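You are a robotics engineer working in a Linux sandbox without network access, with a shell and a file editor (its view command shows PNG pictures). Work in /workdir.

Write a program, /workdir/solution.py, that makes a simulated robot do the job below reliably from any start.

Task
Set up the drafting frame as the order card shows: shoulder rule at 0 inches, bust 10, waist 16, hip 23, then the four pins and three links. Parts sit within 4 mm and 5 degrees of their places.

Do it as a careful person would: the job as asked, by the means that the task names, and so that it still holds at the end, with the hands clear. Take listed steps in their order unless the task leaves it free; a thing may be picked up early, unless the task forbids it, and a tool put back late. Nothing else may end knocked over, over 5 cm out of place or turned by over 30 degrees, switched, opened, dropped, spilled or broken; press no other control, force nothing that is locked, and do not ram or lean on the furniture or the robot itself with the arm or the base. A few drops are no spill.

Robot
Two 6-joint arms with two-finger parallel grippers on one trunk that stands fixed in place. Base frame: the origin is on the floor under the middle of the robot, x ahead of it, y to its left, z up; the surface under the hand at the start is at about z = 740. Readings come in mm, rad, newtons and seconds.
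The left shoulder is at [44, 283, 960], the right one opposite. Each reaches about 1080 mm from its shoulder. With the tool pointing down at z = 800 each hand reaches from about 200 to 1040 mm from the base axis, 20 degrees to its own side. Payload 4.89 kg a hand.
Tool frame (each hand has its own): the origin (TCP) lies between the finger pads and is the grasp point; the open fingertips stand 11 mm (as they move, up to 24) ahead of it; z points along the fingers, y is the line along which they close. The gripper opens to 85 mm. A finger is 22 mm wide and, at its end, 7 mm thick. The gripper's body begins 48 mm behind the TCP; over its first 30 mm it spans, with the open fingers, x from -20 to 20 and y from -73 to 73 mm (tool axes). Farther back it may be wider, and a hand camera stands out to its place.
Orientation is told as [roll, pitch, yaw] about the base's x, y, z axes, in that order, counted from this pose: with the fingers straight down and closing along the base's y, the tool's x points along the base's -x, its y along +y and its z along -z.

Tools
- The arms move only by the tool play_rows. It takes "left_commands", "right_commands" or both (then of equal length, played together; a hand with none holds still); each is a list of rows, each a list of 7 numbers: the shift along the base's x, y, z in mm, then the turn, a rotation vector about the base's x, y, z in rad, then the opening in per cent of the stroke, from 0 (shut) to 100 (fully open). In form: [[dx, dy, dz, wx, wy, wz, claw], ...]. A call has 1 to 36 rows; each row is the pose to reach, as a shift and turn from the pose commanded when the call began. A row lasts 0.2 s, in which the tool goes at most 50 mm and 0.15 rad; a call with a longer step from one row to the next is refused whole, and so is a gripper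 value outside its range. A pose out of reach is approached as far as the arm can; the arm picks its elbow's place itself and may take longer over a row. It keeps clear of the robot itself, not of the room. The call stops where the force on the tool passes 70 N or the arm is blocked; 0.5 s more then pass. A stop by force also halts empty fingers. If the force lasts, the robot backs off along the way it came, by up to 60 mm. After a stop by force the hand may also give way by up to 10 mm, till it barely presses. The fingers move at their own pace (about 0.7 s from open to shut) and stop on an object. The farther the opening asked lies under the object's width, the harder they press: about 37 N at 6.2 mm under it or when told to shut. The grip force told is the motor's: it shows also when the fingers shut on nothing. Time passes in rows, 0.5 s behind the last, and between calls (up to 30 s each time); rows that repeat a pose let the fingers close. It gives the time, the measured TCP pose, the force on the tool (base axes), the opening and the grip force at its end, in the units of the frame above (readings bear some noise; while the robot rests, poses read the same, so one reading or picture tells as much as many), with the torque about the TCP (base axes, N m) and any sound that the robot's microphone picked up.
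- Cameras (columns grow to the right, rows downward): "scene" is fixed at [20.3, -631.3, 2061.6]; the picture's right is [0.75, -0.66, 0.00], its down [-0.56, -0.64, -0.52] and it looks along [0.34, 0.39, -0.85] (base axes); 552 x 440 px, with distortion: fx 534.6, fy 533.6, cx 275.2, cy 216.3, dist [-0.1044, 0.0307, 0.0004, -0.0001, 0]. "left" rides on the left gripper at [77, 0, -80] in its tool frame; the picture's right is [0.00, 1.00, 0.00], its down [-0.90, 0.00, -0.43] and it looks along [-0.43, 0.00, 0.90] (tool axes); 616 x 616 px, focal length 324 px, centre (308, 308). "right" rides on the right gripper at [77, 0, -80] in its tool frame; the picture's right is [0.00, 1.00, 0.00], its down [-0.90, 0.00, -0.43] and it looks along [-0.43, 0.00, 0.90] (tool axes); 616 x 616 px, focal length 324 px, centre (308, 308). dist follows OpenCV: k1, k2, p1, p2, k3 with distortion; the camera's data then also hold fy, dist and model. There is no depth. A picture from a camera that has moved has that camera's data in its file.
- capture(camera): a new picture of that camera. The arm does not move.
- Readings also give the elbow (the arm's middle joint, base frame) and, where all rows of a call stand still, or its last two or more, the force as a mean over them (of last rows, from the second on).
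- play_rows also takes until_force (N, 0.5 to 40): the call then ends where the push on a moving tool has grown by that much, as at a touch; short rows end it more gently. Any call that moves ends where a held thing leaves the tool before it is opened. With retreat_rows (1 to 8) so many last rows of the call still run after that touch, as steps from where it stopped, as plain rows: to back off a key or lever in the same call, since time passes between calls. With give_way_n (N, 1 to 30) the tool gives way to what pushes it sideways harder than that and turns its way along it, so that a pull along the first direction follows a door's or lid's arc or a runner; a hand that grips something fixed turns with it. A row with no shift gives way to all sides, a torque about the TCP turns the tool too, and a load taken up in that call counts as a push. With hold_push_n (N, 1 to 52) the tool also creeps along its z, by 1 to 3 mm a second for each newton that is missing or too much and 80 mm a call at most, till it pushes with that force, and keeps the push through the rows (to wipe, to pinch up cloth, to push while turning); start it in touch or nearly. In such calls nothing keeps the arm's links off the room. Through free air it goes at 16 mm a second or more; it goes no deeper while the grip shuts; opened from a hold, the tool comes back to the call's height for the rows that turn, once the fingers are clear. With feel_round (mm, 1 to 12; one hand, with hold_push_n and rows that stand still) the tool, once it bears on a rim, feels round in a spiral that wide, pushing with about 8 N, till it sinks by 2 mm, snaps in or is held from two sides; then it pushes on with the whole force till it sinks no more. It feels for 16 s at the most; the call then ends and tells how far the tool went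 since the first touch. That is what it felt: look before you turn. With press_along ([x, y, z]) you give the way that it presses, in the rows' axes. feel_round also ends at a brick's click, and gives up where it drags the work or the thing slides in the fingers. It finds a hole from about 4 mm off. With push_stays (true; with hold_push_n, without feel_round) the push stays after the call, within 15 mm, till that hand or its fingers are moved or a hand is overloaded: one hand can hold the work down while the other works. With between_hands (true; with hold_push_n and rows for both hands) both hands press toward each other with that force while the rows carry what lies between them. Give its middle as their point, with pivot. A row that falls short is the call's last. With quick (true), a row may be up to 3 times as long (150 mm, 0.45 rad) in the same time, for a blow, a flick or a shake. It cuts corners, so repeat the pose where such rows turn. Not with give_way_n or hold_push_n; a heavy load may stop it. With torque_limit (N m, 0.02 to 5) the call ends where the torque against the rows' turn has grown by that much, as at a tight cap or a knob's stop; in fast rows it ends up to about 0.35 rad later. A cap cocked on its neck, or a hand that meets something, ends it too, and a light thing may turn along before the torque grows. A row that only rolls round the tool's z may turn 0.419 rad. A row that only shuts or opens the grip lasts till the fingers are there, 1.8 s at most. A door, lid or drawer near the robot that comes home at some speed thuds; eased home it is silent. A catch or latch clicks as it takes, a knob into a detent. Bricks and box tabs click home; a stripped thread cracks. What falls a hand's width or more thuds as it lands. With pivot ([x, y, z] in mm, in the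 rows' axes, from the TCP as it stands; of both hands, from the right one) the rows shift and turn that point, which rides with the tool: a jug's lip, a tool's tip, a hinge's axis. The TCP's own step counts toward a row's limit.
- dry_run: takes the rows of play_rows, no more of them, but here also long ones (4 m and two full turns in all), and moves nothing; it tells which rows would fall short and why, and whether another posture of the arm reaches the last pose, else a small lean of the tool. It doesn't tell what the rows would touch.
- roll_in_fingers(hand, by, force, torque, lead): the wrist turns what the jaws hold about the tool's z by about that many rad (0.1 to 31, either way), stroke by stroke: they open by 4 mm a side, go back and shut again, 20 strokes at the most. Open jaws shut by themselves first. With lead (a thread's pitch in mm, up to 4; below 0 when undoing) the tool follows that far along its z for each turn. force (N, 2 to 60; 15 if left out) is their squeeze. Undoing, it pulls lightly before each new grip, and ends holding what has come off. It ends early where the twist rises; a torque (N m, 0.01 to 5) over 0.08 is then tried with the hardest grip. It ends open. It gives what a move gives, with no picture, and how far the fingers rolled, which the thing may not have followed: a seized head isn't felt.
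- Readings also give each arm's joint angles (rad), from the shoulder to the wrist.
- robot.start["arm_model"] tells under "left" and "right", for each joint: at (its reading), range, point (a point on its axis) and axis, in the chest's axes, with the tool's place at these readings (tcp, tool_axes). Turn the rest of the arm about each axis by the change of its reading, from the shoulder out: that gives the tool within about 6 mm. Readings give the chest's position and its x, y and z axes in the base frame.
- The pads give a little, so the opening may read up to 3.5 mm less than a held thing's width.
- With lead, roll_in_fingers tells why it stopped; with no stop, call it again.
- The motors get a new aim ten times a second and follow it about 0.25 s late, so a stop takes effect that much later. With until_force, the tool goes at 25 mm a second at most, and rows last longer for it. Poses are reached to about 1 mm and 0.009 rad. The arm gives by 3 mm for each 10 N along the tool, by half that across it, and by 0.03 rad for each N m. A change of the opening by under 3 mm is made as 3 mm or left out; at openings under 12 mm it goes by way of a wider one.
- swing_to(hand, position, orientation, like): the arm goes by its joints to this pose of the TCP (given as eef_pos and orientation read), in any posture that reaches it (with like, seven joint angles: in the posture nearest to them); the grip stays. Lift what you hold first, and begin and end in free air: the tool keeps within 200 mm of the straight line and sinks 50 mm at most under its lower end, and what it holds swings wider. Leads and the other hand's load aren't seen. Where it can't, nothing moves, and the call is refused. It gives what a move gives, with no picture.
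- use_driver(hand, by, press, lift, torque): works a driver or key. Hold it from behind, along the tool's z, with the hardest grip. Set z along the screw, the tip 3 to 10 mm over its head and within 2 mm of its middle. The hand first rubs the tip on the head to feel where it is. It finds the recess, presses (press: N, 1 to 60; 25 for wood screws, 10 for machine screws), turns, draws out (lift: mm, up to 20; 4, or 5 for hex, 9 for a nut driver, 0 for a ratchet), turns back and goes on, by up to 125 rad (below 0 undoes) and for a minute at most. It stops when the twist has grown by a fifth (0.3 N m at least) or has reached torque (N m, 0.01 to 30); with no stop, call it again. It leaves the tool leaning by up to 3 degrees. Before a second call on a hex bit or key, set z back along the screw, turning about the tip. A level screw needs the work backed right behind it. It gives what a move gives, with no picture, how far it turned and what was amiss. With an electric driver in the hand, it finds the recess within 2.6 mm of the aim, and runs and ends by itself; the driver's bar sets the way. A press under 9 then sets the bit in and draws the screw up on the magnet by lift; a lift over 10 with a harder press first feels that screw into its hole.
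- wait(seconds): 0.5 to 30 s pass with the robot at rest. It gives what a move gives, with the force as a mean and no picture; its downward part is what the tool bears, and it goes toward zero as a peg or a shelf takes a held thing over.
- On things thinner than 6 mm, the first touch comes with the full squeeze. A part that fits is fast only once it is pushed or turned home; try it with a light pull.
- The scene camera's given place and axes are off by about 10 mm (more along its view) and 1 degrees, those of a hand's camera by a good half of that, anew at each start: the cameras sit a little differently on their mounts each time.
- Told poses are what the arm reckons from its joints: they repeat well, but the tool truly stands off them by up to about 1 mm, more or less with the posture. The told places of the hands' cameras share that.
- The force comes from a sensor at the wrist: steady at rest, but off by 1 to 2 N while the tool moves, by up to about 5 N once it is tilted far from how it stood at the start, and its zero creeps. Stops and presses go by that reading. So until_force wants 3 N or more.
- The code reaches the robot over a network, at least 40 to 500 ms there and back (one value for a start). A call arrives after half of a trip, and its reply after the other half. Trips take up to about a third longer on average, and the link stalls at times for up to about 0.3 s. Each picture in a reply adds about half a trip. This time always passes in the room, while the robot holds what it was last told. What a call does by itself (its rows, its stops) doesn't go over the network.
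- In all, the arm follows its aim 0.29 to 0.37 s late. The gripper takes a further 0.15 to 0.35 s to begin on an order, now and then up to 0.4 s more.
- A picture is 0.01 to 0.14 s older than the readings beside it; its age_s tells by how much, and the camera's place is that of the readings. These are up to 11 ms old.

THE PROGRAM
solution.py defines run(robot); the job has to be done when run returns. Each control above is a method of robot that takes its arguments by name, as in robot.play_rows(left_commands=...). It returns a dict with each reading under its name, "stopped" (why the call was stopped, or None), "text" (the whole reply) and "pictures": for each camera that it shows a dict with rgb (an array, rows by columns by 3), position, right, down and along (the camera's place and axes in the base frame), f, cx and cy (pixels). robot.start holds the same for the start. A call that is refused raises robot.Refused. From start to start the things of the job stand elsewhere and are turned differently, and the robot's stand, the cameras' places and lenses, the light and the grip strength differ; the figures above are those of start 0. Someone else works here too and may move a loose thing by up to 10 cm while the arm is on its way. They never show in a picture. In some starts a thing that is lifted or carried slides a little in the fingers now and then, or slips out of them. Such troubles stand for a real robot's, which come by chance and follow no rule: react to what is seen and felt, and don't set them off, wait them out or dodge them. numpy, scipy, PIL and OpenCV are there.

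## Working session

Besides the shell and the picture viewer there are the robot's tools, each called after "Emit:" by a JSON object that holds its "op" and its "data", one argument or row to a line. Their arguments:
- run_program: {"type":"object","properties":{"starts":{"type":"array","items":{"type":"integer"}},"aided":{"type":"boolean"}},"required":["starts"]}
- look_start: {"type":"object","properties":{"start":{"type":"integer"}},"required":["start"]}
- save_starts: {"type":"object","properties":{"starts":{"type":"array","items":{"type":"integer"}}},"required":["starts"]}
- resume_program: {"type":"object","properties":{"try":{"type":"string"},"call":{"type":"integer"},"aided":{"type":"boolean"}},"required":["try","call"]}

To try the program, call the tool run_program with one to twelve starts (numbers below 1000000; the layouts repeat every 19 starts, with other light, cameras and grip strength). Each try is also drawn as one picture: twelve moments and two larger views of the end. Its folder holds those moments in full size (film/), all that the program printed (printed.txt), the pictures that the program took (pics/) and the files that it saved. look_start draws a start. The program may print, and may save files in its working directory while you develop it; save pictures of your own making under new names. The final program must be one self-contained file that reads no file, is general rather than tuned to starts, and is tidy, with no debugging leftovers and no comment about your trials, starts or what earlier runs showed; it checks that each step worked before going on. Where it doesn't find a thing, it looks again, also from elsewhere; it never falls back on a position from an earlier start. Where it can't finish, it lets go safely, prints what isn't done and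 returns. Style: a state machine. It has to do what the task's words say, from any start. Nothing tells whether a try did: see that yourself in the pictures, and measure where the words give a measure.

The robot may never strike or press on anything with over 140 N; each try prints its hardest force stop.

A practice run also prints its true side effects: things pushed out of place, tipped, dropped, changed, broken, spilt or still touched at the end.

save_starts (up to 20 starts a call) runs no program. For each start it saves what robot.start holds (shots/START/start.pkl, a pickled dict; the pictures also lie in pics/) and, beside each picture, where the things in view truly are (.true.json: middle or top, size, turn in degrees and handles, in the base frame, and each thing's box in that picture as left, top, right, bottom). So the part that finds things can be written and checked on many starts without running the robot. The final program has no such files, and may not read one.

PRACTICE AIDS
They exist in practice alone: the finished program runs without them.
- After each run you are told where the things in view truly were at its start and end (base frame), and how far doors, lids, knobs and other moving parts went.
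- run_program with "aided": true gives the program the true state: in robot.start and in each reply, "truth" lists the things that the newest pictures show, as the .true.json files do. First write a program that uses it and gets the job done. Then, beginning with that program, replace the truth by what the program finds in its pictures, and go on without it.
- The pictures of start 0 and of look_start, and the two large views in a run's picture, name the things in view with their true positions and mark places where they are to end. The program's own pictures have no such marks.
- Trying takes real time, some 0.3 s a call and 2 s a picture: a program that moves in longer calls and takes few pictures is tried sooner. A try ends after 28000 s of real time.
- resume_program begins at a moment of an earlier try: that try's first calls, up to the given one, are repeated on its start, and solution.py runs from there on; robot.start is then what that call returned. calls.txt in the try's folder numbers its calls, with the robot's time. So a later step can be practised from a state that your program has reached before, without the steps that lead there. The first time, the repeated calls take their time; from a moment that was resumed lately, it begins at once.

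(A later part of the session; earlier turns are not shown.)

```bash
cd /workdir && cat src/b_vision.py
```

```text
# ------------------------------------------------------------------ colours

def chroma(rgb):
    """Red and blue against green, as log ratios, which light and shade leave alone."""
    logs = np.log(np.asarray(rgb, np.float32) + 6)
    return logs[..., 0] - logs[..., 1], logs[..., 2] - logs[..., 1]


def is_cloth(rgb):
    red, blue = chroma(rgb)
    return ramp(red, 0.25, 0.4) * ramp(blue, -0.05, 0.05) * ramp(red - blue, 0.05, 0.2)


def is_wood(rgb):
    red, blue = chroma(rgb)
    return ramp(red - blue, 0.2, 0.35) * ramp(blue, -0.08, -0.18) * ramp(blue, -1.1, -0.85)


def is_green(rgb):
    red, blue = chroma(rgb)
    return ramp(red, -0.25, -0.45) * ramp(blue, -0.1, -0.25)


def is_blue(rgb):
    red, blue = chroma(rgb)
    return ramp(red, -0.2, -0.35) * ramp(blue, 0.1, 0.25)


def is_yellow(rgb):
    red, blue = chroma(rgb)
    return ramp(blue, -0.65, -0.95) * ramp(red, -0.15, 0.0) * ramp(red, 0.75, 0.6)


def is_grey(rgb):
    red, blue = chroma(rgb)
    return ramp(np.abs(red) + np.abs(blue), 0.4, 0.25)


def is_white(image):
    """Grey and brighter than the rest of the picture's grey."""
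    grey, light = is_grey(image), image.min(axis=-1)
    usual = np.median(light[(grey > 0.5) & (light >= np.median(light))], overwrite_input=True)
    return grey * ramp(light / np.nan_to_num(usual, nan=255.0), 0.5, 1.5)


def is_dark(image):
    """Grey and much darker than the picture as a whole."""
    red = image[..., 0]
    return is_grey(image) * ramp(red / max(np.percentile(red, 70), 1.0), 0.72, 0.52)


def is_tray(image):
    """Anything that is not the bare table."""
    return np.maximum(1 - is_grey(image), is_dark(image))


# An edge test takes the colours just inside and just outside an edge and tells how well they fit.

def brighter_inside(inner, outer):
    return ramp((inner.min(axis=-1) + 10) / (outer.min(axis=-1) + 10), 1.02, 1.15)


def darker_inside(inner, outer):
    return ramp((outer.max(axis=-1) + 10) / (inner.max(axis=-1) + 10), 1.05, 1.25)


def link_edge(inner, outer):
    return darker_inside(inner, outer) * (0.3 + 0.7 * is_grey(inner))


def any_edge(inner, outer):
    return np.ones(inner.shape[:-1])


def cloth_edge(inner, outer):
    return is_wood(outer) * (1 - 0.9 * is_wood(inner))


def edge_of(colour):
    return lambda inner, outer: colour(inner) * (1 - 0.8 * colour(outer))


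# ------------------------------------------------------------------ pictures

class View:
    """A picture with its camera's pose and a mask of the hand that carries the camera."""

    def __init__(self, picture, gap=None):
        self.image = cv2.GaussianBlur(picture["rgb"].astype(np.float32), (0, 0), 0.7)
        axes = np.column_stack([picture["right"], picture["down"], picture["along"]])
        self.told = shift(*picture["position"])
        self.told[:3, :3] = Rotation.from_matrix(axes).as_matrix()
        self.focal = picture["f"]
        self.centre = np.array([picture["cx"], picture["cy"]]) - 0.5
        self.gap = gap
        self.remount(np.eye(4), margin=40)

    def remount(self, correction, margin=4):
        """Correct the told camera pose, and mask the hand with a margin in pixels."""
        self.pose = self.told @ correction
        self.eye = place_of(self.pose)
        self.tool = self.told @ inverse(CAMERA_MOUNT)
        hand = np.zeros(self.image.shape[:2], np.uint8)
        for corners, _ in hand_solids(self.gap) if self.gap is not None else ():
            pixels, depth = self.project(moved(self.tool, corners.reshape(-1, 3)))
            if depth.min() > 8:
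                cv2.fillConvexPoly(hand, cv2.convexHull(pixels.round().astype(np.int32)), 1)
        self.open = 1 - cv2.dilate(hand, np.ones((2 * margin + 1,) * 2, np.uint8))
        self.open[:3] = self.open[-3:] = self.open[:, :3] = self.open[:, -3:] = 0

    def project(self, points):
        """The pixels of points, and their depths."""
        local = (points - self.eye) @ self.pose[:3, :3]
        depth = local[..., 2]
        pixels = local[..., :2] / np.maximum(depth, 1.0)[..., None] * self.focal + self.centre
        return np.clip(pixels, -2e4, 2e4), depth

    def on_level(self, pixels, height, pose=None):
        """Where the rays through pixels meet a level plane."""
        pose = self.pose if pose is None else pose
        flat = (np.asarray(pixels, float) - self.centre) / self.focal
        rays = np.concatenate([flat, np.ones_like(flat[..., :1])], axis=-1) @ pose[:3, :3].T
        return pose[:3, 3] + rays * ((height - pose[2, 3]) / rays[..., 2])[..., None]

    def sees(self, points):
        pixels, depth = self.project(points)
        return (depth > 10) & (sampled(self.open, pixels[None], cv2.INTER_NEAREST)[0] > 0)


def sampled(image, pixels, how=cv2.INTER_LINEAR):
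    return cv2.remap(image, pixels.astype(np.float32), None, how)


class Chart:
    """A level rectangle of the table, on which pictures are laid flat; rows run along x."""

    def __init__(self, centre, half, step):
        self.step = step
        self.corner = np.asarray(centre, float) - (half[0], half[1], 0)
        rows, columns = np.meshgrid(np.arange(int(2 * half[0] / step)),
                                    np.arange(int(2 * half[1] / step)), indexing="ij")
        self.points = self.point(rows, columns)

    def point(self, row, column):
        return self.corner + self.step * np.stack([row, column, 0 * row], axis=-1)

    def lay(self, view, image):
        pixels, depth = view.project(self.points)
        seen = (sampled(view.open, pixels, cv2.INTER_NEAREST) > 0) & (depth > 10)
        return sampled(image, pixels), seen

    def merge(self, views, colour):
        """The mean of a colour test over the views, and where any of them looked."""
        total = count = 0.0
        for view in views:
            value, seen = self.lay(view, colour(view.image).astype(np.float32))
            total, count = total + value * seen, count + seen
        return (total / np.maximum(count, 1)).astype(np.float32), (count > 0).astype(np.float32)


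def find_rectangles(chart, value, seen, size, angles, count=1, band=9.0):
    """Places where a rectangle of this size stands out in a chart: (score, pose), best first."""
    length, width, rim = (max(1, int(round(mm / chart.step))) for mm in (size[0], size[1], band))
    layers = np.dstack([value * seen, seen])
    side = int(np.hypot(*value.shape)) + 1
    middle = (np.array(value.shape[::-1]) - 1) / 2
    found = []
    for angle in angles:
        cos, sin = np.cos(angle), np.sin(angle)
        to_chart = np.array([[cos, sin, 0.0], [-sin, cos, 0.0]])
        to_chart[:, 2] = middle - to_chart[:, :2] @ (side / 2, side / 2)
        turned = cv2.warpAffine(layers, to_chart, (side, side),
                                flags=cv2.INTER_LINEAR | cv2.WARP_INVERSE_MAP)

        def mean_over(rows, columns):
            sums = cv2.blur(turned, (columns, rows), borderType=cv2.BORDER_CONSTANT)
            return sums[..., 0] / np.maximum(sums[..., 1], 0.1), sums[..., 1]

        inside, covered = mean_over(length - 1, width - 1)
        flank, cap = mean_over(length, rim)[0], mean_over(rim, width)[0]
        flanks = [np.roll(flank, way * ((width + rim) // 2 + 1), axis=1) for way in (-1, 1)]
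        caps = [np.roll(cap, way * ((length + rim) // 2 + 1), axis=0) for way in (-1, 1)]
        score = (inside - 0.25 * (sum(flanks) + sum(caps))) * ramp(covered, 0.2, 0.9)
        for _ in range(count):
            _, best, _, (column, row) = cv2.minMaxLoc(score)
            x, y = to_chart @ (column, row, 1)
            found.append((best, shift(*chart.point(y, x)) @ spin("z", angle)))
            score[max(row - length // 2, 0):row + length // 2,
                  max(column - width // 2, 0):column + width // 2 + 1] = 0
    kept = []
    for score, pose in sorted(found, key=lambda item: -item[0]):
        offsets = [np.abs(place_of(inverse(other) @ pose)[:2]) for _, other in kept]
        if len(kept) < count and all((offset > (size[0] / 2, 0.75 * size[1])).any() for offset in offsets):
            kept.append((score, pose))
    return kept


# ------------------------------------------------------------------ camera calibration

def cloth_matches(views, chart, half, search):
    """Pixel pairs (view, pixel, other view, pixel) that show the same spot of the cloth."""
    maps = []
    for view in views:
        image, seen = chart.lay(view, cv2.GaussianBlur(view.image, (0, 0), 0.8 * chart.step))
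        cloth = cv2.morphologyEx((is_cloth(image) > 0.5).astype(np.uint8), cv2.MORPH_CLOSE,
                                 np.ones((int(32 / chart.step) | 1,) * 2, np.uint8))
        usable = cv2.erode(cloth * seen, np.ones((2 * half + 1,) * 2, np.uint8), borderValue=0)
        light = np.log(image[..., 1] + 10)
        light -= cv2.GaussianBlur(light, (0, 0), 6 / chart.step)
        maps.append((cv2.GaussianBlur(light, (0, 0), 0.8 / chart.step), usable))
    wide = half + search
    spots = itertools.product(*(range(wide, n - wide, int(26 / chart.step)) for n in chart.points.shape[:2]))
    pairs = []
    for (row, column), (a, b) in itertools.product(spots, itertools.combinations(range(len(views)), 2)):
        if not (maps[a][1][row, column] and maps[b][1][row, column]):
            continue
        patch = maps[a][0][row - half:row + half + 1, column - half:column + half + 1]
        window = maps[b][0][row - wide:row + wide + 1, column - wide:column + wide + 1]
        match = cv2.matchTemplate(window, patch, cv2.TM_CCOEFF_NORMED)
        _, best, _, (j, i) = cv2.minMaxLoc(match)
        if best < 0.6 or not (0 < i < 2 * search and 0 < j < 2 * search):
            continue
        top = match[i - 1:i + 2, j - 1:j + 2].astype(float)
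        slope = np.array([top[2, 1] - top[0, 1], top[1, 2] - top[1, 0]]) / 2
        mixed = (top[2, 2] + top[0, 0] - top[0, 2] - top[2, 0]) / 4
        curve = [[top[2, 1] + top[0, 1] - 2 * best, mixed], [mixed, top[1, 2] + top[1, 0] - 2 * best]]
        fine = np.clip(-np.linalg.lstsq(curve, slope, rcond=None)[0], -1, 1)
        other = chart.point(row + i - search + fine[0], column + j - search + fine[1])
        pairs.append((a, *views[a].project(chart.points[row, column])[0], b, *views[b].project(other)[0]))
    return np.array(pairs).reshape(-1, 6)


def calibrate(views, spot):
    """How a hand's camera really sits, from views of the cloth around a spot.

    Returns the correction of its told pose, the cloth's height and the error left in mm.
    """
    unknowns = np.array([0, 0, 0, 0, 0, 0, spot[2]], float)

    def misfit(values, pairs):
        ends = np.zeros((2, len(pairs), 3))
        for number, view in enumerate(views):
            pose = view.told @ twist(values[:6])
            for end in (0, 1):
                own = pairs[:, 3 * end] == number
                ends[end, own] = view.on_level(pairs[own, 3 * end + 1:3 * end + 3], values[6], pose)
        return (ends[0] - ends[1])[:, :2].ravel()

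    for step, half, search in ((1.5, 16, 22), (0.7, 20, 6), (0.5, 24, 3)):
        pairs = cloth_matches(views, Chart((*spot[:2], unknowns[6]), (200, 220), step), half, search)
        if len(pairs) < 40:
            return np.eye(4), spot[2], np.inf
        for scale in (6 * step, 2 * step, 0.5 * step):
            unknowns = least_squares(misfit, unknowns, loss="cauchy", f_scale=scale, args=(pairs,),
                                     x_scale=[1, 1, 1, 0.005, 0.005, 0.005, 1]).x
        for view in views:
            view.remount(twist(unknowns[:6]))
    error = np.median(np.hypot(*misfit(unknowns, pairs).reshape(-1, 2).T))
    return twist(unknowns[:6]), unknowns[6], error


# ------------------------------------------------------------------ shapes and their outlines

Edge = namedtuple("Edge", "name points tangents outward test")


def flat_edge(name, points, outward, height, test):
    """An edge in a plane of constant z, from its points and outward directions in that plane."""
    points, outward = np.asarray(points, float), np.asarray(outward, float)
    outward = np.column_stack([np.broadcast_to(outward, points.shape), np.zeros(len(points))])
    return Edge(name, np.column_stack([points, np.full(len(points), height)]),
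                np.cross([0, 0, 1], outward), outward, test)


def line_edge(name, start, end, outward, height, test, spacing=3.0):
    count = max(int(np.hypot(end[0] - start[0], end[1] - start[1]) / spacing), 2)
    return flat_edge(name, np.linspace(start, end, count), outward, height, test)


def hole_edge(name, x, y, height, test, stretch=0.0):
    angles = (np.arange(14) + 0.25) * 2 * np.pi / 14
    outward = np.column_stack([np.cos(angles), np.sin(angles)])
    points = (x, y) + HOLE_RADIUS * outward + np.sign(outward) * (stretch, 0)
    return flat_edge(name, points, outward, height, test)


class Slab:
    """A flat part, its origin in its middle, with marks such as holes on its top."""

    def __init__(self, size, colour, test, marks, corner=3.5, use_foot=True):
        self.half = np.array(size) / 2
        self.colour, self.marks, self.use_foot = colour, marks, use_foot
        x, y, z = self.half
        self.rims = []
        for way in (-1, 1):
            self.rims += [
                line_edge("side", (corner - x, way * y), (x - corner, way * y), (0, way), z, test),
                line_edge("end", (way * x, corner - y), (way * x, y - corner), (way, 0), z, test, y / 9)]

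    def edges(self, view, pose):
        """The edges that the view shows: the foot of a rim where its wall faces the camera."""
        eye = moved(inverse(pose), view.eye)
        shown = list(self.marks)
        for rim in self.rims:
            facing = unit(eye - rim.points[0]) @ rim.outward[0]
            if facing < 0.02:
                shown.append(rim)
            elif self.use_foot:
                shown.append(rim._replace(points=rim.points * (1, 1, -1)))
        return shown

    def boxes(self, pose):
        return [Box(pose, self.half)]


class BoardShape:
    """The drafting board, its origin in the middle of its top: the scale strip and the cloth."""

    def __init__(self, ticks):
        (near, far), (right, left) = SCALE_X, SCALE_Y
        self.marks = [line_edge("scale", (far, right + 2), (far, left - 2), (1, 0), 0, brighter_inside),
                      line_edge("cloth", (CLOTH_X[0], CLOTH_Y[0]), (CLOTH_X[0], CLOTH_Y[1]), (-1, 0), 0, cloth_edge)]
        for way, scale_y, cloth_y in zip((-1, 1), SCALE_Y, CLOTH_Y):
            self.marks += [
                line_edge("scale", (near + 2, scale_y), (far - 2, scale_y), (0, way), 0, brighter_inside, 1.0),
                line_edge("cloth", (CLOTH_X[0], cloth_y), (CLOTH_X[1] - 15, cloth_y), (0, way), 0, cloth_edge)]
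            if ticks:
                points = [(far - back, station_y(inch) + 0.7 * way)
                          for inch in range(24) for back in (0.9, 1.5, 2.1, 2.7)]
                self.marks.append(flat_edge("ticks", points, (0, way), 0, darker_inside))

    def edges(self, view, pose):
        return self.marks


class PinShape:
    """A pin, its origin in the middle of its collar and its z along its long end."""

    half = np.array([PIN_RADIUS, PIN_RADIUS, PIN_LONG])
    colour = staticmethod(is_yellow)

    def __init__(self):
        angles = np.arange(24) * np.pi / 12
        profiles = (((-PIN_SHORT, 1.5), (2 - PIN_SHORT, 3), (-PIN_COLLAR, 3)),
                    ((-PIN_COLLAR, PIN_RADIUS), (PIN_COLLAR, PIN_RADIUS)),
                    ((PIN_COLLAR, 3), (PIN_LONG - 4.5, 3), (PIN_LONG, 1)))
        self.solids = [np.array([(radius * np.cos(a), radius * np.sin(a), z)
                                 for z, radius in profile for a in angles]) for profile in profiles]

    def hulls(self, view, pose):
        """For each of its three pieces, the corners of the outline: (points, pixels)."""
        hulls = []
        for points in self.solids:
            pixels = view.project(moved(pose, points))[0].astype(np.float32)
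            order = cv2.convexHull(pixels, returnPoints=False).ravel()
            hulls.append((points[order], pixels[order]))
        return hulls

    def edges(self, view, pose):
        hulls = self.hulls(view, pose)
        eye = moved(inverse(pose), view.eye)
        shown = []
        for name, (corners, pixels) in zip(("shaft", "collar", "shaft"), hulls):
            if len(corners) < 3 or not view.project(moved(pose, corners))[1].min() > 10:
                continue
            spans = np.roll(corners, -1, axis=0) - corners
            lengths = np.linalg.norm(np.roll(pixels, -1, axis=0) - pixels, axis=1)
            along = np.interp(np.arange(0.5, lengths.sum(), 2.0), np.r_[0, lengths.cumsum()],
                              np.arange(len(corners) + 1))
            index = np.minimum(along.astype(int), len(corners) - 1)
            points = corners[index] + spans[index] * (along - index)[:, None]
            outward = unit(np.cross(spans[index], points - eye))
            outward *= np.sign(np.sum(outward * (points - corners.mean(axis=0)), axis=1))[:, None]
            free = np.array([all(cv2.pointPolygonTest(other, (float(u), float(v)), True) < -1.5
                                 for _, other in hulls if other is not pixels)
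                             for u, v in view.project(moved(pose, points))[0]], bool)
            shown.append(Edge(name, points[free], unit(spans[index])[free], outward[free], edge_of(is_yellow)))
        return shown

    def boxes(self, pose):
        return [Box(pose, np.array([PIN_RADIUS, PIN_RADIUS, PIN_COLLAR])),
                Box(pose @ shift(z=(PIN_LONG - PIN_SHORT) / 2), np.array([3, 3, (PIN_LONG + PIN_SHORT) / 2]))]


def rule_shape(colour):
    holes = [hole_edge("hole", x, 0, RULE_SIZE[2] / 2, darker_inside)
             for x in (*RULE_STUD_HOLES, *RULE_PIN_HOLES.values())]
    test = brighter_inside if colour is is_white else edge_of(colour)
    return Slab(RULE_SIZE, colour, test, holes, use_foot=False)


def link_shape(span):
    slots = [hole_edge("slot", way * span / 2, 0, LINK_HEIGHT / 2, any_edge, stretch=3.0) for way in (-1, 1)]
    return Slab((span + 2 * LINK_OVERHANG, LINK_WIDTH, LINK_HEIGHT), is_dark, link_edge, slots, corner=5.0)


def tray_shape(size, holes=()):
    marks = [hole_edge("hole", x, y, size[2] / 2, darker_inside) for x, y in holes]
    return Slab(size, is_tray, edge_of(is_wood), marks)


RULE_COLOURS = {"shoulder": is_white, "bust": is_yellow, "waist": is_green, "hip": is_blue}
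PIN = PinShape()
ROUGH_BOARD, BOARD = BoardShape(ticks=False), BoardShape(ticks=True)
RULE_TRAY, LINK_TRAY = tray_shape(RULE_TRAY_SIZE), tray_shape(LINK_TRAY_SIZE, LINK_TRAY_HOLES)


# ------------------------------------------------------------------ fitting shapes to pictures

Traces = namedtuple("Traces", "names points normals targets found scale")


def trace_edges(shape, pose, view, reach, blockers):
    """Look across each visible edge point, up to reach mm, for the edge in the picture."""
    edges = [edge for edge in shape.edges(view, pose) if len(edge.points)]
    if not edges:
        return None
    owner = np.concatenate([np.full(len(edge.points), n) for n, edge in enumerate(edges)])
    points = moved(pose, np.vstack([edge.points for edge in edges]))
    visible = view.sees(points) & ~hidden_by(blockers, view.eye, points)
    if visible.sum() < 4:
        return None
    owner, points = owner[visible], points[visible]
    pixels, depth = view.project(points)
    along, out = (view.project(points + 0.2 * np.vstack(ways)[visible] @ pose[:3, :3].T)[0] - pixels
                  for ways in ([edge.tangents for edge in edges], [edge.outward for edge in edges]))
    normals = unit(along[:, ::-1] * (1, -1))
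    normals *= np.where(np.sum(normals * out, axis=1) < 0, -1, 1)[:, None]
    scale = view.focal / depth
    limit = np.clip(reach * scale, 2.0, 45.0)[:, None]
    steps = np.arange(-2 * int(limit.max()) - 7, 2 * int(limit.max()) + 8) / 2
    colours = sampled(view.image, pixels[:, None] + steps[None, :, None] * normals[:, None])
    change = np.linalg.norm(colours[:, 6:-2] - colours[:, 2:-6], axis=-1)
    inner, outer, steps = colours[:, :-8], colours[:, 8:], steps[4:-4]
    fitting = np.zeros(change.shape)
    for number in np.unique(owner):
        fitting[owner == number] = edges[number].test(inner[owner == number], outer[owner == number])
    contrast = change / (np.linalg.norm(inner + outer, axis=-1) / 2 + 40)
    peak = np.zeros(change.shape, bool)
    peak[:, 1:-1] = (change[:, 1:-1] >= change[:, :-2]) & (change[:, 1:-1] > change[:, 2:])
    usable = peak & (contrast > 0.05) & (fitting > 0.1) & (np.abs(steps) <= limit)
    merit = usable * np.sqrt(contrast) * fitting * np.exp(-0.7 * (steps / limit) ** 2)
    best, each = np.clip(merit.argmax(axis=1), 1, len(steps) - 2), np.arange(len(points))
    before, top, after = (change[each, best + k] for k in (-1, 0, 1))
    offset = steps[best] + np.clip(0.25 * (before - after) / np.minimum(before - 2 * top + after, -1e-6), -1, 1)
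    names = np.array([edge.name for edge in edges])[owner]
    return Traces(names, moved(inverse(pose), points), normals, pixels + offset[:, None] * normals,
                  merit.max(axis=1) > 0, scale)


def edge_errors(traces, pose, view):
    pixels, depth = view.project(moved(pose, traces.points))
    return np.sum(traces.normals * (pixels - traces.targets), axis=1), pixels, depth


class Fit:
    """A fitted pose, with the edge points in each view that bear it out."""

    def __init__(self, pose, names, hits, view_numbers):
        self.pose, self.names, self.hits, self.view_numbers = pose, names, hits, view_numbers

    def pick(self, name, view):
        return (((self.names == name) if name else True)
                & ((self.view_numbers == view) if view is not None else np.ones(len(self.hits), bool)))

    def seen(self, name=None, view=None):
        return int(self.pick(name, view).sum())

    def support(self, name=None, view=None):
        return float(self.hits[self.pick(name, view)].sum() / max(self.seen(name, view), 1))


def fit(shape, views, guess, spread, reach, blockers=(), pivot=None, start=None):
    """Fit a shape's edges to the views.

    spread: how far off the guess may be, along and about the axes of the pivot frame.
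    reach: how far off the edges may lie at first.  start: a pose to begin from, if not the guess.
    """
    pivot = guess if pivot is None else pivot
    within = inverse(pivot) @ guess
    away = np.eye(4) if start is None else inverse(pivot) @ start @ inverse(within)
    step = np.r_[place_of(away), turn_between(np.eye(4), away)]
    stiffness = 1 / np.square(spread)
    pose = pivot @ twist(step) @ within
    reaches = [reach * 0.55 ** k for k in range(8) if reach * 0.55 ** k > 1.0] + [1.0, 1.0]
    for reach in reaches:
        traced = [(number, view, traces) for number, view in enumerate(views)
                  for traces in [trace_edges(shape, pose, view, reach, blockers)] if traces]
        for share in (1.5, 0.9, 0.6):
            normal, gradient = np.diag(stiffness), stiffness * step
            for _, view, traces in traced:
                error, pixels, depth = edge_errors(traces, pose, view)
                cut = share * np.maximum(reach * traces.scale, 2.5)
                weight = traces.found * np.clip(1 - (error / cut) ** 2, 0, 1) ** 2
                inward = -np.sum(traces.normals * (pixels - view.centre), axis=1)
                pull = np.column_stack([view.focal * traces.normals, inward]) / depth[:, None]
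                pull = pull @ view.pose[:3, :3].T @ pivot[:3, :3]
                lever = moved(inverse(pivot) @ pose, traces.points) - step[:3]
                rows = np.hstack([pull, np.cross(lever, pull)])
                normal = normal + rows.T @ (rows * weight[:, None])
                gradient = gradient + rows.T @ (weight * error)
            step = step - np.linalg.solve(normal, gradient)
            pose = pivot @ twist(step) @ within
    names, hits, numbers = [np.array([], str)], [np.array([], bool)], [np.array([], int)]
    for number, view, traces in traced:
        names.append(traces.names)
        hits.append(traces.found & (np.abs(edge_errors(traces, pose, view)[0]) < np.maximum(0.6 * traces.scale, 1.1)))
        numbers.append(np.full(len(traces.names), number))
    return Fit(pose, np.concatenate(names), np.concatenate(hits), np.concatenate(numbers))
```

```bash
cd /workdir && cat src/c_arm.py && cat mont.py
```

```text
# ------------------------------------------------------------------ the arms

class Arm:
    """One arm: its reach, its moves and its camera."""

    def __init__(self, robot, side):
        self.robot, self.side = robot, side
        self.reading = robot.start
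        self.opening = FULL_GAP
        self.correction = np.eye(4)
        self.offset = np.zeros(3)
        self.aim = self.told_pose()
        model = robot.start["arm_model"][side]
        points = np.array(model["point"]) + robot.start["chest position"]
        across = np.array(model["axis"][1])

        def span(first, second):
            way = points[second] - points[first]
            return np.linalg.norm(way - across * (way @ across))

        self.base = points[0]
        self.sideways = (points[5] - points[0]) @ across
        self.upper_arm, self.forearm, self.wrist = span(1, 3), span(3, 4), span(5, 6)
        self.tool_length = 100 + np.linalg.norm(np.array(model["tcp"]) - model["point"][6])

    # What the arm reads

    def told_pose(self):
        pose = shift(*self.reading[self.side + "_eef_pos"])
        pose[:3, :3] = Rotation.from_euler("xyz", self.reading[self.side + "_orientation"]).as_matrix()
        return pose @ DOWN

    def pose(self):
        """The tool's pose in the frame in which this arm's pictures are measured."""
        return shift(*self.offset) @ self.told_pose()

    def gap(self):
        return self.reading[self.side + "_finger_gap"]

    def force(self):
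        return np.array(self.reading[self.side + "_contact_force"])

    def look(self):
        """Take a picture.  The told places of tool and camera are averaged against their noise."""
        view = View(self.robot.capture(camera=self.side)["pictures"][self.side], self.gap())
        self.offset = (place_of(view.tool) - place_of(self.told_pose())) / 2
        view.told[:3, 3] -= self.offset
        view.remount(self.correction)
        return view

    # What the arm can reach

    def posture(self, pose):
        """The reach to spare (mm), the last joint's angle, the wrist's height and its skew."""
        along = pose[:3, 2]
        wrist = place_of(pose) - self.tool_length * along
        out = wrist - self.base
        azimuth = (np.arctan2(out[1], out[0])
                   - np.arcsin(np.clip(self.sideways / np.hypot(*out[:2]), -1, 1)))
        across = np.array([-np.sin(azimuth), np.cos(azimuth), 0])
        link = unit(np.cross(along, across))
        out = out - self.wrist * link - self.sideways * across
        roll = np.arctan2(np.cross(link, -pose[:3, 0]) @ -along, link @ -pose[:3, 0])
        spare = min(self.upper_arm + self.forearm - np.linalg.norm(out), np.linalg.norm(out) - 250)
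        return spare, roll, self.base[2] + out[2], abs(along @ across)

    def spare_reach(self, pose):
        """The reach to spare at a pose; below 0 where a joint or the wrist's height forbids it."""
        spare, roll, height, skew = self.posture(pose)
        return spare if abs(roll) < 2.9 and height > NOMINAL_TABLE + 125 and skew < 0.93 else -1.0

    def yaw_and_tilt(self, pose):
        """An orientation as a tilt (rotation vector) after a yaw within the last joint's range."""
        axis = np.cross([0, 0, -1], pose[:3, 2])
        tilt = unit(axis) * np.arccos(np.clip(-pose[2, 2], -1, 1))
        yaw = heading(twist([0, 0, 0, *-tilt]) @ pose @ DOWN)
        out = place_of(pose) - self.base
        near = np.arctan2(out[1], out[0]) + self.posture(pose)[1]
        return near + wrapped(yaw - near), tilt

    # Moving

    def play(self, poses, **options):
        """Go through poses, one a row.  Returns why the arm stopped early, or None."""
        poses = [shift(*-self.offset) @ pose for pose in poses]
        while poses:
            rows, turned = [], 0.0
            for before, pose in zip([self.aim] + poses, poses[:36]):
                turned += np.linalg.norm(turn_between(before, pose))
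                if turned < 2.9:
                    rows.append([*(place_of(pose) - place_of(self.aim)), *turn_between(self.aim, pose),
                                 100 * self.opening / FULL_GAP])
            self.reading = self.robot.play_rows(**{self.side + "_commands": np.array(rows).tolist()}, **options)
            way, poses = [self.aim] + poses[:len(rows)], poses[len(rows):]
            here = self.told_pose()
            self.aim = way[-1]
            if self.reading["stopped"] or distance(self.aim, here) > 8:
                stages = [blend(a, b, share) for a, b in zip(way, way[1:]) for share in np.linspace(0, 1, 11)]
                self.aim = min(stages, key=lambda stage: distance(stage, here)
                               + 100 * np.linalg.norm(turn_between(stage, here)))
                if distance(self.aim, here) > 2:
                    self.aim = placed_at(self.aim, place_of(here))
                return self.reading["stopped"] or "fell short"
        return None

    def follow(self, way, speed=45.0, turn_speed=0.13, **options):
        """Go along a list of poses at a speed (mm and rad a row), easing in and out."""
        way = [shift(*self.offset) @ self.aim] + list(way)
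        rows = np.cumsum([0] + [max(distance(a, b) / speed, np.linalg.norm(turn_between(a, b)) / turn_speed, 1e-6)
                                for a, b in zip(way, way[1:])])
        count = int(np.ceil(rows[-1])) + (rows[-1] > 2)
        pace = np.ones(count)
        if rows[-1] > 2:
            pace[[0, -1]] = 0.5
        stops = np.interp(pace.cumsum() / pace.sum() * rows[-1], rows, np.arange(len(way)))
        index = np.minimum(stops.astype(int), len(way) - 2)
        return self.play([blend(way[i], way[i + 1], stop - i) for i, stop in zip(index, stops)], **options)

    def go(self, pose, speed=45.0, **options):
        return self.follow([pose], speed, **options)

    def feel(self, pose, force):
        """Go slowly toward a pose until the push grows by a force.  True if it touched."""
        return bool(self.go(pose, speed=4.0, until_force=force))

    def trim(self):
        """In free air: take part of the difference between aim and reading as lasting."""
        self.aim = blend(self.aim, self.told_pose(), 0.35)

    def settle(self, pose, points, tolerance):
        """Bring points of the tool frame to their level places at a pose, in spite of joint friction."""
        self.go(pose, speed=10.0)
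        for attempt in range(4):
            error = np.linalg.norm((moved(self.pose(), points) - moved(pose, points))[:, :2], axis=1).max()
            if error < tolerance * (1 + 0.2 * attempt) or self.reading["stopped"]:
                return
            self.trim()
            loosened = raised(pose, 4) @ twist([1, 1, 0, *(0.012 * (-1) ** attempt * np.ones(3))])
            self.play([loosened, loosened, pose])

    def set_gap(self, gap):
        if abs(gap - self.opening) > 0.5:
            self.opening = gap
            self.play([shift(*self.offset) @ self.aim] * 2)

    def view_pose(self, target, range_, yaw=0.0, lean=-10 * DEGREE, roll=0.0, above=15 * DEGREE):
        """A reachable pose that shows a target at a range, so far above the picture's middle."""
        out = unit((np.asarray(target) - self.base) * (1, 1, 0))
        for nearer, stretch in itertools.product((1.0, 0.8), np.arange(0, 46, 7.5) * DEGREE):
            tool = (twist([0, 0, 0, *(stretch * np.cross(out, [0, 0, 1]))])
                    @ pointing_down(yaw, lean) @ spin("x", roll))
            sight = moved(CAMERA_MOUNT, nearer * range_ * np.array([0, -np.sin(above), np.cos(above)]))
            tool = placed_at(tool, target - moved(tool, sight))
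            if self.spare_reach(tool) > 15:
                return tool
        return None

import sys,pickle,cv2,numpy as np
def load(f):
    return pickle.load(open(f,'rb'))['pic']['rgb'][:,:,::-1] if f.endswith('pkl') else cv2.imread(f)
def mont(ims,out,cols=3,size=None,labels=None):
    ims=[np.ascontiguousarray(i) for i in ims]
    if size: ims=[cv2.resize(i,(size,size*i.shape[0]//i.shape[1]),interpolation=cv2.INTER_AREA) for i in ims]
    H=max(i.shape[0] for i in ims); W=max(i.shape[1] for i in ims)
    ims=[cv2.copyMakeBorder(i,0,H-i.shape[0],0,W-i.shape[1],cv2.BORDER_CONSTANT) for i in ims]
    if labels:
        for i,l in zip(ims,labels): cv2.putText(i,l,(3,14),0,0.45,(0,255,255),1)
    while len(ims)%cols: ims.append(np.zeros_like(ims[0]))
    cv2.imwrite(out,np.vstack([np.hstack(ims[k:k+cols]) for k in range(0,len(ims),cols)]))
if __name__=='__main__':
    mont([load(f) for f in sys.argv[4:]],sys.argv[1],int(sys.argv[2]),int(sys.argv[3]),[f.split('/')[-1] for f in sys.argv[4:]])
```

```bash
cd /workdir && cat all_truth.txt | head -150
```

```text
START 0 [666.3, 212.8, 1006.5] [506.6, -239.9, 1078.2] [-0.1, -0.1, 959.9] [  20.3 -631.3 2061.6] 323.8 323.8 (440, 552, 3)
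    drafting board         [609.0, 44.0, 754.0] [665.0, 355.0, 29.0] -91.0 0 [740.0, 769.0] 
    white shoulder rule    [613.0, 498.0, 757.0] [32.0, 327.0, 10.0] -83.0 0 [752.0, 762.0] 
    width pin              [435.0, -492.0, 761.0] [16.0, 16.0, 43.0] -38.0 0 [740.0, 783.0] 
    yellow bust rule       [599.0, 621.0, 757.0] [32.0, 327.0, 10.0] -83.0 0 [752.0, 762.0] 
    width pin              [520.0, -547.0, 748.0] [16.0, 16.0, 43.0] -179.0 90 [739.0, 757.0] 
    green waist rule       [620.0, 437.0, 757.0] [32.0, 327.0, 10.0] -83.0 0 [752.0, 762.0] 
    width pin              [574.0, -510.0, 761.0] [16.0, 16.0, 43.0] 103.0 0 [740.0, 783.0] 
    blue hip rule          [606.0, 560.0, 757.0] [32.0, 327.0, 10.0] -83.0 0 [752.0, 762.0] 
    width pin              [660.0, -471.0, 768.0] [16.0, 16.0, 43.0] 90.0 0 [747.0, 790.0] 
    long link              [600.0, -325.0, 760.0] [287.0, 20.0, 9.0] 0.0 0 [756.0, 765.0] 
    short link             [600.0, -375.0, 760.0] [189.0, 20.0, 9.0] 0.0 0 [756.0, 765.0] 
    medium link            [600.0, -425.0, 760.0] [221.0, 20.0, 9.0] 0.0 0 [756.0, 765.0] 
    order card             [912.0, 65.0, 873.0] [420.0, 193.0, 265.0] -90.0 0 [740.0, 1005.0] 
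    link board             [600.0, -403.0, 748.0] [190.0, 310.0, 16.0] -90.0 0 [740.0, 756.0] 
    rule board             [609.0, 529.0, 746.0] [230.0, 350.0, 12.0] -83.0 0 [740.0, 752.0] 
START 1 [689.3, 349.4, 1050.1] [562.5, -322.2, 993.9] [-0.0, -0.0, 959.9] [ 146.8 -619.5 2123.2] 323.8 323.8 (440, 552, 3)
    drafting board         [671.0, 61.0, 754.0] [665.0, 355.0, 29.0] -89.0 0 [740.0, 769.0] 
    white shoulder rule    [668.0, 502.0, 757.0] [32.0, 327.0, 10.0] -90.0 0 [752.0, 762.0] 
    width pin              [528.0, -456.0, 768.0] [16.0, 16.0, 43.0] 91.0 0 [747.0, 790.0] 
    yellow bust rule       [661.0, 661.0, 755.0] [32.0, 327.0, 10.0] 74.0 9 [740.0, 770.0] 
    width pin              [625.0, -539.0, 748.0] [16.0, 16.0, 43.0] 7.0 90 [737.0, 759.0] 
    green waist rule       [668.0, 440.0, 757.0] [32.0, 327.0, 10.0] -90.0 0 [752.0, 762.0] 
    width pin              [802.0, -574.0, 761.0] [16.0, 16.0, 43.0] 76.0 0 [740.0, 783.0] 
    blue hip rule          [668.0, 564.0, 757.0] [32.0, 327.0, 10.0] -90.0 0 [752.0, 762.0] 
    width pin              [708.0, -454.0, 768.0] [16.0, 16.0, 43.0] 91.0 0 [747.0, 790.0] 
    long link              [646.0, -309.0, 760.0] [287.0, 20.0, 9.0] 1.0 0 [756.0, 765.0] 
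    short link             [659.0, -369.0, 760.0] [189.0, 20.0, 9.0] 180.0 0 [756.0, 765.0] 
    medium link            [648.0, -409.0, 760.0] [221.0, 20.0, 9.0] 1.0 0 [756.0, 765.0] 
    link board             [647.0, -387.0, 748.0] [190.0, 310.0, 16.0] -89.0 0 [740.0, 756.0] 
    rule board             [668.0, 533.0, 746.0] [230.0, 350.0, 12.0] -90.0 0 [740.0, 752.0] 
START 2 [560.6, 219.7, 1073.8] [521.6, -205.2, 1062.9] [-0.0, 0.0, 959.9] [  27.2 -799.7 1167.2] 323.8 323.8 (440, 552, 3)
    drafting board         [611.0, 59.0, 754.0] [665.0, 355.0, 29.0] -87.0 0 [740.0, 769.0] 
    white shoulder rule    [618.0, 502.0, 757.0] [32.0, 327.0, 10.0] -90.0 0 [752.0, 762.0] 
    width pin              [410.0, -461.0, 748.0] [16.0, 16.0, 43.0] -91.0 90 [739.0, 757.0] 
    yellow bust rule       [618.0, 626.0, 757.0] [32.0, 327.0, 10.0] -90.0 0 [752.0, 762.0] 
    width pin              [554.0, -510.0, 761.0] [16.0, 16.0, 43.0] -4.0 0 [740.0, 783.0] 
    green waist rule       [618.0, 440.0, 757.0] [32.0, 327.0, 10.0] -90.0 0 [752.0, 762.0] 
    width pin              [624.0, -511.0, 761.0] [16.0, 16.0, 43.0] -105.0 0 [740.0, 783.0] 
    blue hip rule          [618.0, 564.0, 757.0] [32.0, 327.0, 10.0] -90.0 0 [752.0, 762.0] 
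    width pin              [666.0, -465.0, 768.0] [16.0, 16.0, 43.0] 91.0 0 [747.0, 790.0] 
    long link              [603.0, -320.0, 760.0] [287.0, 20.0, 9.0] 1.0 0 [756.0, 765.0] 
    short link             [604.0, -370.0, 760.0] [189.0, 20.0, 9.0] 1.0 0 [756.0, 765.0] 
    medium link            [605.0, -420.0, 760.0] [221.0, 20.0, 9.0] 1.0 0 [756.0, 765.0] 
    link board             [605.0, -398.0, 748.0] [190.0, 310.0, 16.0] -89.0 0 [740.0, 756.0] 
START 3 [518.3, 213.0, 979.0] [649.5, -305.7, 1006.6] [-0.0, -0.2, 960.1] [ 341.7  654.1 1736.4] 323.8 323.8 (440, 552, 3)
    drafting board         [707.0, 0.0, 754.0] [665.0, 355.0, 29.0] -89.0 0 [740.0, 769.0] 
    white shoulder rule    [723.0, 452.0, 757.0] [32.0, 327.0, 10.0] -89.0 0 [752.0, 762.0] 
    width pin              [577.0, -591.0, 748.0] [16.0, 16.0, 43.0] 1.0 90 [739.0, 757.0] 
    yellow bust rule       [698.0, 597.0, 757.0] [32.0, 327.0, 10.0] 84.0 0 [752.0, 762.0] 
    width pin              [640.0, -521.0, 768.0] [16.0, 16.0, 43.0] 90.0 0 [747.0, 790.0] 
    green waist rule       [725.0, 390.0, 757.0] [32.0, 327.0, 10.0] -89.0 0 [752.0, 762.0] 
    width pin              [733.0, -591.0, 761.0] [16.0, 16.0, 43.0] 12.0 0 [740.0, 783.0] 
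    blue hip rule          [722.0, 514.0, 757.0] [32.0, 327.0, 10.0] -89.0 0 [752.0, 762.0] 
    width pin              [814.0, -587.0, 748.0] [16.0, 16.0, 43.0] -179.0 90 [739.0, 757.0] 
    long link              [700.0, -375.0, 760.0] [287.0, 20.0, 9.0] 0.0 0 [756.0, 765.0] 
    short link             [700.0, -425.0, 760.0] [189.0, 20.0, 9.0] 0.0 0 [756.0, 765.0] 
    medium link            [700.0, -475.0, 760.0] [221.0, 20.0, 9.0] 0.0 0 [756.0, 765.0] 
    link board             [700.0, -453.0, 748.0] [190.0, 310.0, 16.0] -90.0 0 [740.0, 756.0] 
    rule board             [723.0, 483.0, 746.0] [230.0, 350.0, 12.0] -89.0 0 [740.0, 752.0] 
START 4 [551.5, 101.3, 1046.9] [582.0, -308.5, 1081.0] [-0.1, -0.2, 960.2] [  25.7  758.2 1946.4] 323.8 323.8 (440, 552, 3)
    drafting board         [672.0, -38.0, 754.0] [665.0, 355.0, 29.0] -89.0 0 [740.0, 769.0] 
    white shoulder rule    [681.0, 400.0, 757.0] [32.0, 327.0, 10.0] -89.0 0 [752.0, 762.0] 
    width pin              [503.0, -557.0, 768.0] [16.0, 16.0, 43.0] 88.0 0 [747.0, 790.0] 
    yellow bust rule       [678.0, 524.0, 757.0] [32.0, 327.0, 10.0] -89.0 0 [752.0, 762.0] 
    width pin              [517.0, -605.0, 761.0] [16.0, 16.0, 43.0] -145.0 0 [740.0, 783.0] 
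    green waist rule       [682.0, 338.0, 757.0] [32.0, 327.0, 10.0] -89.0 0 [752.0, 762.0] 
    width pin              [604.0, -611.0, 761.0] [16.0, 16.0, 43.0] 89.0 0 [740.0, 783.0] 
    blue hip rule          [680.0, 462.0, 757.0] [32.0, 327.0, 10.0] -89.0 0 [752.0, 762.0] 
    width pin              [813.0, -605.0, 761.0] [16.0, 16.0, 43.0] -154.0 0 [740.0, 783.0] 
    long link              [629.0, -416.0, 760.0] [287.0, 20.0, 9.0] -2.0 0 [756.0, 765.0] 
    short link             [627.0, -466.0, 760.0] [189.0, 20.0, 9.0] -2.0 0 [756.0, 765.0] 
    medium link            [625.0, -516.0, 760.0] [221.0, 20.0, 9.0] -2.0 0 [756.0, 765.0] 
    link board             [626.0, -494.0, 748.0] [190.0, 310.0, 16.0] -92.0 0 [740.0, 756.0] 
START 5 [610.9, 204.9, 1050.8] [579.3, -429.0, 1055.8] [0.0, 0.1, 960.2] [ -94.7 -937.7 2281.7] 323.8 323.8 (440, 552, 3)
    drafting board         [713.0, -39.0, 754.0] [665.0, 355.0, 29.0] -90.0 0 [740.0, 769.0] 
    white shoulder rule    [718.0, 402.0, 757.0] [32.0, 327.0, 10.0] -90.0 0 [752.0, 762.0] 
    width pin              [588.0, -562.0, 768.0] [16.0, 16.0, 43.0] 91.0 0 [747.0, 790.0] 
    yellow bust rule       [718.0, 526.0, 757.0] [32.0, 327.0, 10.0] -90.0 0 [752.0, 762.0] 
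    width pin              [666.0, -610.0, 761.0] [16.0, 16.0, 43.0] 7.0 0 [740.0, 783.0] 
    green waist rule       [718.0, 340.0, 757.0] [32.0, 327.0, 10.0] -90.0 0 [752.0, 762.0] 
    width pin              [722.0, -608.0, 761.0] [16.0, 16.0, 43.0] 31.0 0 [740.0, 783.0] 
    blue hip rule          [718.0, 464.0, 757.0] [32.0, 327.0, 10.0] -90.0 0 [752.0, 762.0] 
    width pin              [800.0, -611.0, 761.0] [16.0, 16.0, 43.0] -75.0 0 [740.0, 783.0] 
    long link              [705.0, -414.0, 760.0] [287.0, 20.0, 9.0] 1.0 0 [756.0, 765.0] 
    short link             [706.0, -464.0, 760.0] [189.0, 20.0, 9.0] 1.0 0 [756.0, 765.0] 
    medium link            [707.0, -514.0, 760.0] [221.0, 20.0, 9.0] 1.0 0 [756.0, 765.0] 
    link board             [707.0, -492.0, 748.0] [190.0, 310.0, 16.0] -89.0 0 [740.0, 756.0] 
    rule board             [718.0, 433.0, 746.0] [230.0, 350.0, 12.0] -90.0 0 [740.0, 752.0] 
START 6 [558.9, 45.4, 1021.8] [594.0, -379.1, 1055.1] [0.0, -0.1, 959.8] [ 287.2 -458.4 2219.4] 323.8 323.8 (440, 552, 3)
    drafting board         [708.0, -107.0, 754.0] [665.0, 355.0, 29.0] -89.0 0 [740.0, 769.0] 
    white shoulder rule    [716.0, 346.0, 757.0] [32.0, 327.0, 10.0] -92.0 0 [752.0, 762.0] 
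    width pin              [580.0, -621.0, 768.0] [16.0, 16.0, 43.0] 90.0 0 [747.0, 790.0] 
    yellow bust rule       [720.0, 470.0, 757.0] [32.0, 327.0, 10.0] -92.0 0 [752.0, 762.0] 
    width pin              [640.0, -621.0, 768.0] [16.0, 16.0, 43.0] 90.0 0 [747.0, 790.0] 
    green waist rule       [714.0, 284.0, 757.0] [32.0, 327.0, 10.0] -92.0 0 [752.0, 762.0] 
    width pin              [724.0, -660.0, 761.0] [16.0, 16.0, 43.0] -40.0 0 [740.0, 783.0] 
    blue hip rule          [718.0, 408.0, 757.0] [32.0, 327.0, 10.0] -92.0 0 [752.0, 762.0] 
    width pin              [760.0, -621.0, 768.0] [16.0, 16.0, 43.0] 90.0 0 [747.0, 790.0] 
    long link              [700.0, -475.0, 760.0] [287.0, 20.0, 9.0] 0.0 0 [756.0, 765.0] 
    short link             [659.0, -526.0, 760.0] [189.0, 20.0, 9.0] 179.0 0 [756.0, 765.0] 
    medium link            [700.0, -575.0, 760.0] [221.0, 20.0, 9.0] 0.0 0 [756.0, 765.0] 
    link board             [700.0, -553.0, 748.0] [190.0, 310.0, 16.0] -90.0 0 [740.0, 756.0] 
START 7 [527.8, 190.2, 1063.3] [598.9, -333.1, 1047.4] [0.2, 0.0, 960.0] [ 263.1  572.8 1777.5] 323.8 323.8 (440, 552, 3)
    drafting board         [652.0, 54.0, 754.0] [665.0, 355.0, 29.0] -89.0 0 [740.0, 769.0] 
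    white shoulder rule    [668.0, 502.0, 757.0] [32.0, 327.0, 10.0] -90.0 0 [752.0, 762.0] 
    width pin              [556.0, -547.0, 748.0] [16.0, 16.0, 43.0] 180.0 90 [737.0, 759.0] 
    yellow bust rule       [668.0, 626.0, 757.0] [32.0, 327.0, 10.0] -90.0 0 [752.0, 762.0] 
    width pin              [593.0, -511.0, 761.0] [16.0, 16.0, 43.0] 135.0 0 [740.0, 783.0] 
    green waist rule       [713.0, 422.0, 757.0] [32.0, 327.0, 10.0] -89.0 0 [752.0, 762.0] 
    width pin              [650.0, -471.0, 768.0] [16.0, 16.0, 43.0] 90.0 0 [747.0, 790.0] 
    blue hip rule          [668.0, 564.0, 757.0] [32.0, 327.0, 10.0] -90.0 0 [752.0, 762.0] 
    width pin              [695.0, -508.0, 761.0] [16.0, 16.0, 43.0] 21.0 0 [740.0, 783.0] 
    long link              [650.0, -325.0, 760.0] [287.0, 20.0, 9.0] 0.0 0 [756.0, 765.0] 
    short link             [650.0, -375.0, 760.0] [189.0, 20.0, 9.0] 0.0 0 [756.0, 765.0] 
    medium link            [650.0, -425.0, 760.0] [221.0, 20.0, 9.0] 0.0 0 [756.0, 765.0] 
    link board             [650.0, -403.0, 748.0] [190.0, 310.0, 16.0] -90.0 0 [740.0, 756.0] 
START 8 [590.4, 86.2, 1019.7] [564.5, -408.8, 993.5] [0.0, -0.1, 959.8] [ -112.3 -1066.   2241.3] 323.8 323.8 (440, 552, 3)
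    drafting board         [663.0, -50.0, 754.0] [665.0, 355.0, 29.0] -87.0 0 [740.0, 769.0] 
    white shoulder rule    [668.0, 402.0, 757.0] [32.0, 327.0, 10.0] -90.0 0 [752.0, 762.0] 
    width pin              [500.0, -653.0, 748.0] [16.0, 16.0, 43.0] 0.0 90 [737.0, 759.0] 
    yellow bust rule       [668.0, 526.0, 757.0] [32.0, 327.0, 10.0] -90.0 0 [752.0, 762.0] 
    width pin              [644.0, -611.0, 761.0] [16.0, 16.0, 43.0] -147.0 0 [740.0, 783.0] 
    green waist rule       [668.0, 340.0, 757.0] [32.0, 327.0, 10.0] -90.0 0 [752.0, 762.0] 
    width pin              [650.0, -571.0, 768.0] [16.0, 16.0, 43.0] 90.0 0 [747.0, 790.0] 
    blue hip rule          [668.0, 464.0, 757.0] [32.0, 327.0, 10.0] -90.0 0 [752.0, 762.0] 
    width pin              [710.0, -571.0, 768.0] [16.0, 16.0, 43.0] 90.0 0 [747.0, 790.0] 
    long link              [650.0, -425.0, 760.0] [287.0, 20.0, 9.0] 0.0 0 [756.0, 765.0] 
    short link             [650.0, -475.0, 760.0] [189.0, 20.0, 9.0] 0.0 0 [756.0, 765.0] 
    medium link            [650.0, -525.0, 760.0] [221.0, 20.0, 9.0] 0.0 0 [756.0, 765.0] 
    link board             [650.0, -503.0, 748.0] [190.0, 310.0, 16.0] -90.0 0 [740.0, 756.0] 
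    order card             [984.0, -19.0, 873.0] [420.0, 193.0, 265.0] -92.0 0 [740.0, 1005.0] 
    rule board             [668.0, 433.0, 746.0] [230.0, 350.0, 12.0] -90.0 0 [740.0, 752.0] 
START 9 [657.5, 229.8, 1062.5] [397.3, -641.9, 991.9] [0.1, -0.2, 960.0] [ 545.6 -705.4 1813.4] 323.8 323.8 (440, 552, 3)
    drafting board         [766.0, 13.0, 754.0] [665.0, 355.0, 29.0] -90.0 0 [740.0, 769.0] 
    white shoulder rule    [768.0, 452.0, 757.0] [32.0, 327.0, 10.0] -90.0 0 [752.0, 762.0] 
    width pin              [630.0, -521.0, 768.0] [16.0, 16.0, 43.0] 90.0 0 [747.0, 790.0] 
    yellow bust rule       [768.0, 576.0, 757.0] [32.0, 327.0, 10.0] -90.0 0 [752.0, 762.0] 
    width pin              [690.0, -521.0, 768.0] [16.0, 16.0, 43.0] 90.0 0 [747.0, 790.0] 
    green waist rule       [768.0, 390.0, 757.0] [32.0, 327.0, 10.0] -90.0 0 [752.0, 762.0] 
    width pin              [761.0, -561.0, 761.0] [16.0, 16.0, 43.0] -142.0 0 [740.0, 783.0] 
    blue hip rule          [768.0, 514.0, 757.0] [32.0, 327.0, 10.0] -90.0 0 [752.0, 762.0] 
    width pin              [899.0, -560.0, 761.0] [16.0, 16.0, 43.0] 7.0 0 [740.0, 783.0] 
    long link              [777.0, -369.0, 760.0] [287.0, 20.0, 9.0] -7.0 0 [756.0, 765.0] 
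    short link             [750.0, -425.0, 760.0] [189.0, 20.0, 9.0] 0.0 0 [756.0, 765.0] 
    medium link            [750.0, -475.0, 760.0] [221.0, 20.0, 9.0] 0.0 0 [756.0, 765.0] 
    rule board             [768.0, 483.0, 746.0] [230.0, 350.0, 12.0] -90.0 0 [740.0, 752.0] 
START 10 [662.1, 281.4, 1087.9] [559.3, -227.1, 1057.7] [-0.0, -0.0, 960.1] [-112.3 -990.  2265.5] 323.8 323.8 (440, 552, 3)
    drafting board         [670.0, 17.0, 754.0] [665.0, 355.0, 29.0] -90.0 0 [740.0, 769.0] 
    white shoulder rule    [668.0, 452.0, 757.0] [32.0, 327.0, 10.0] -90.0 0 [752.0, 762.0] 
```

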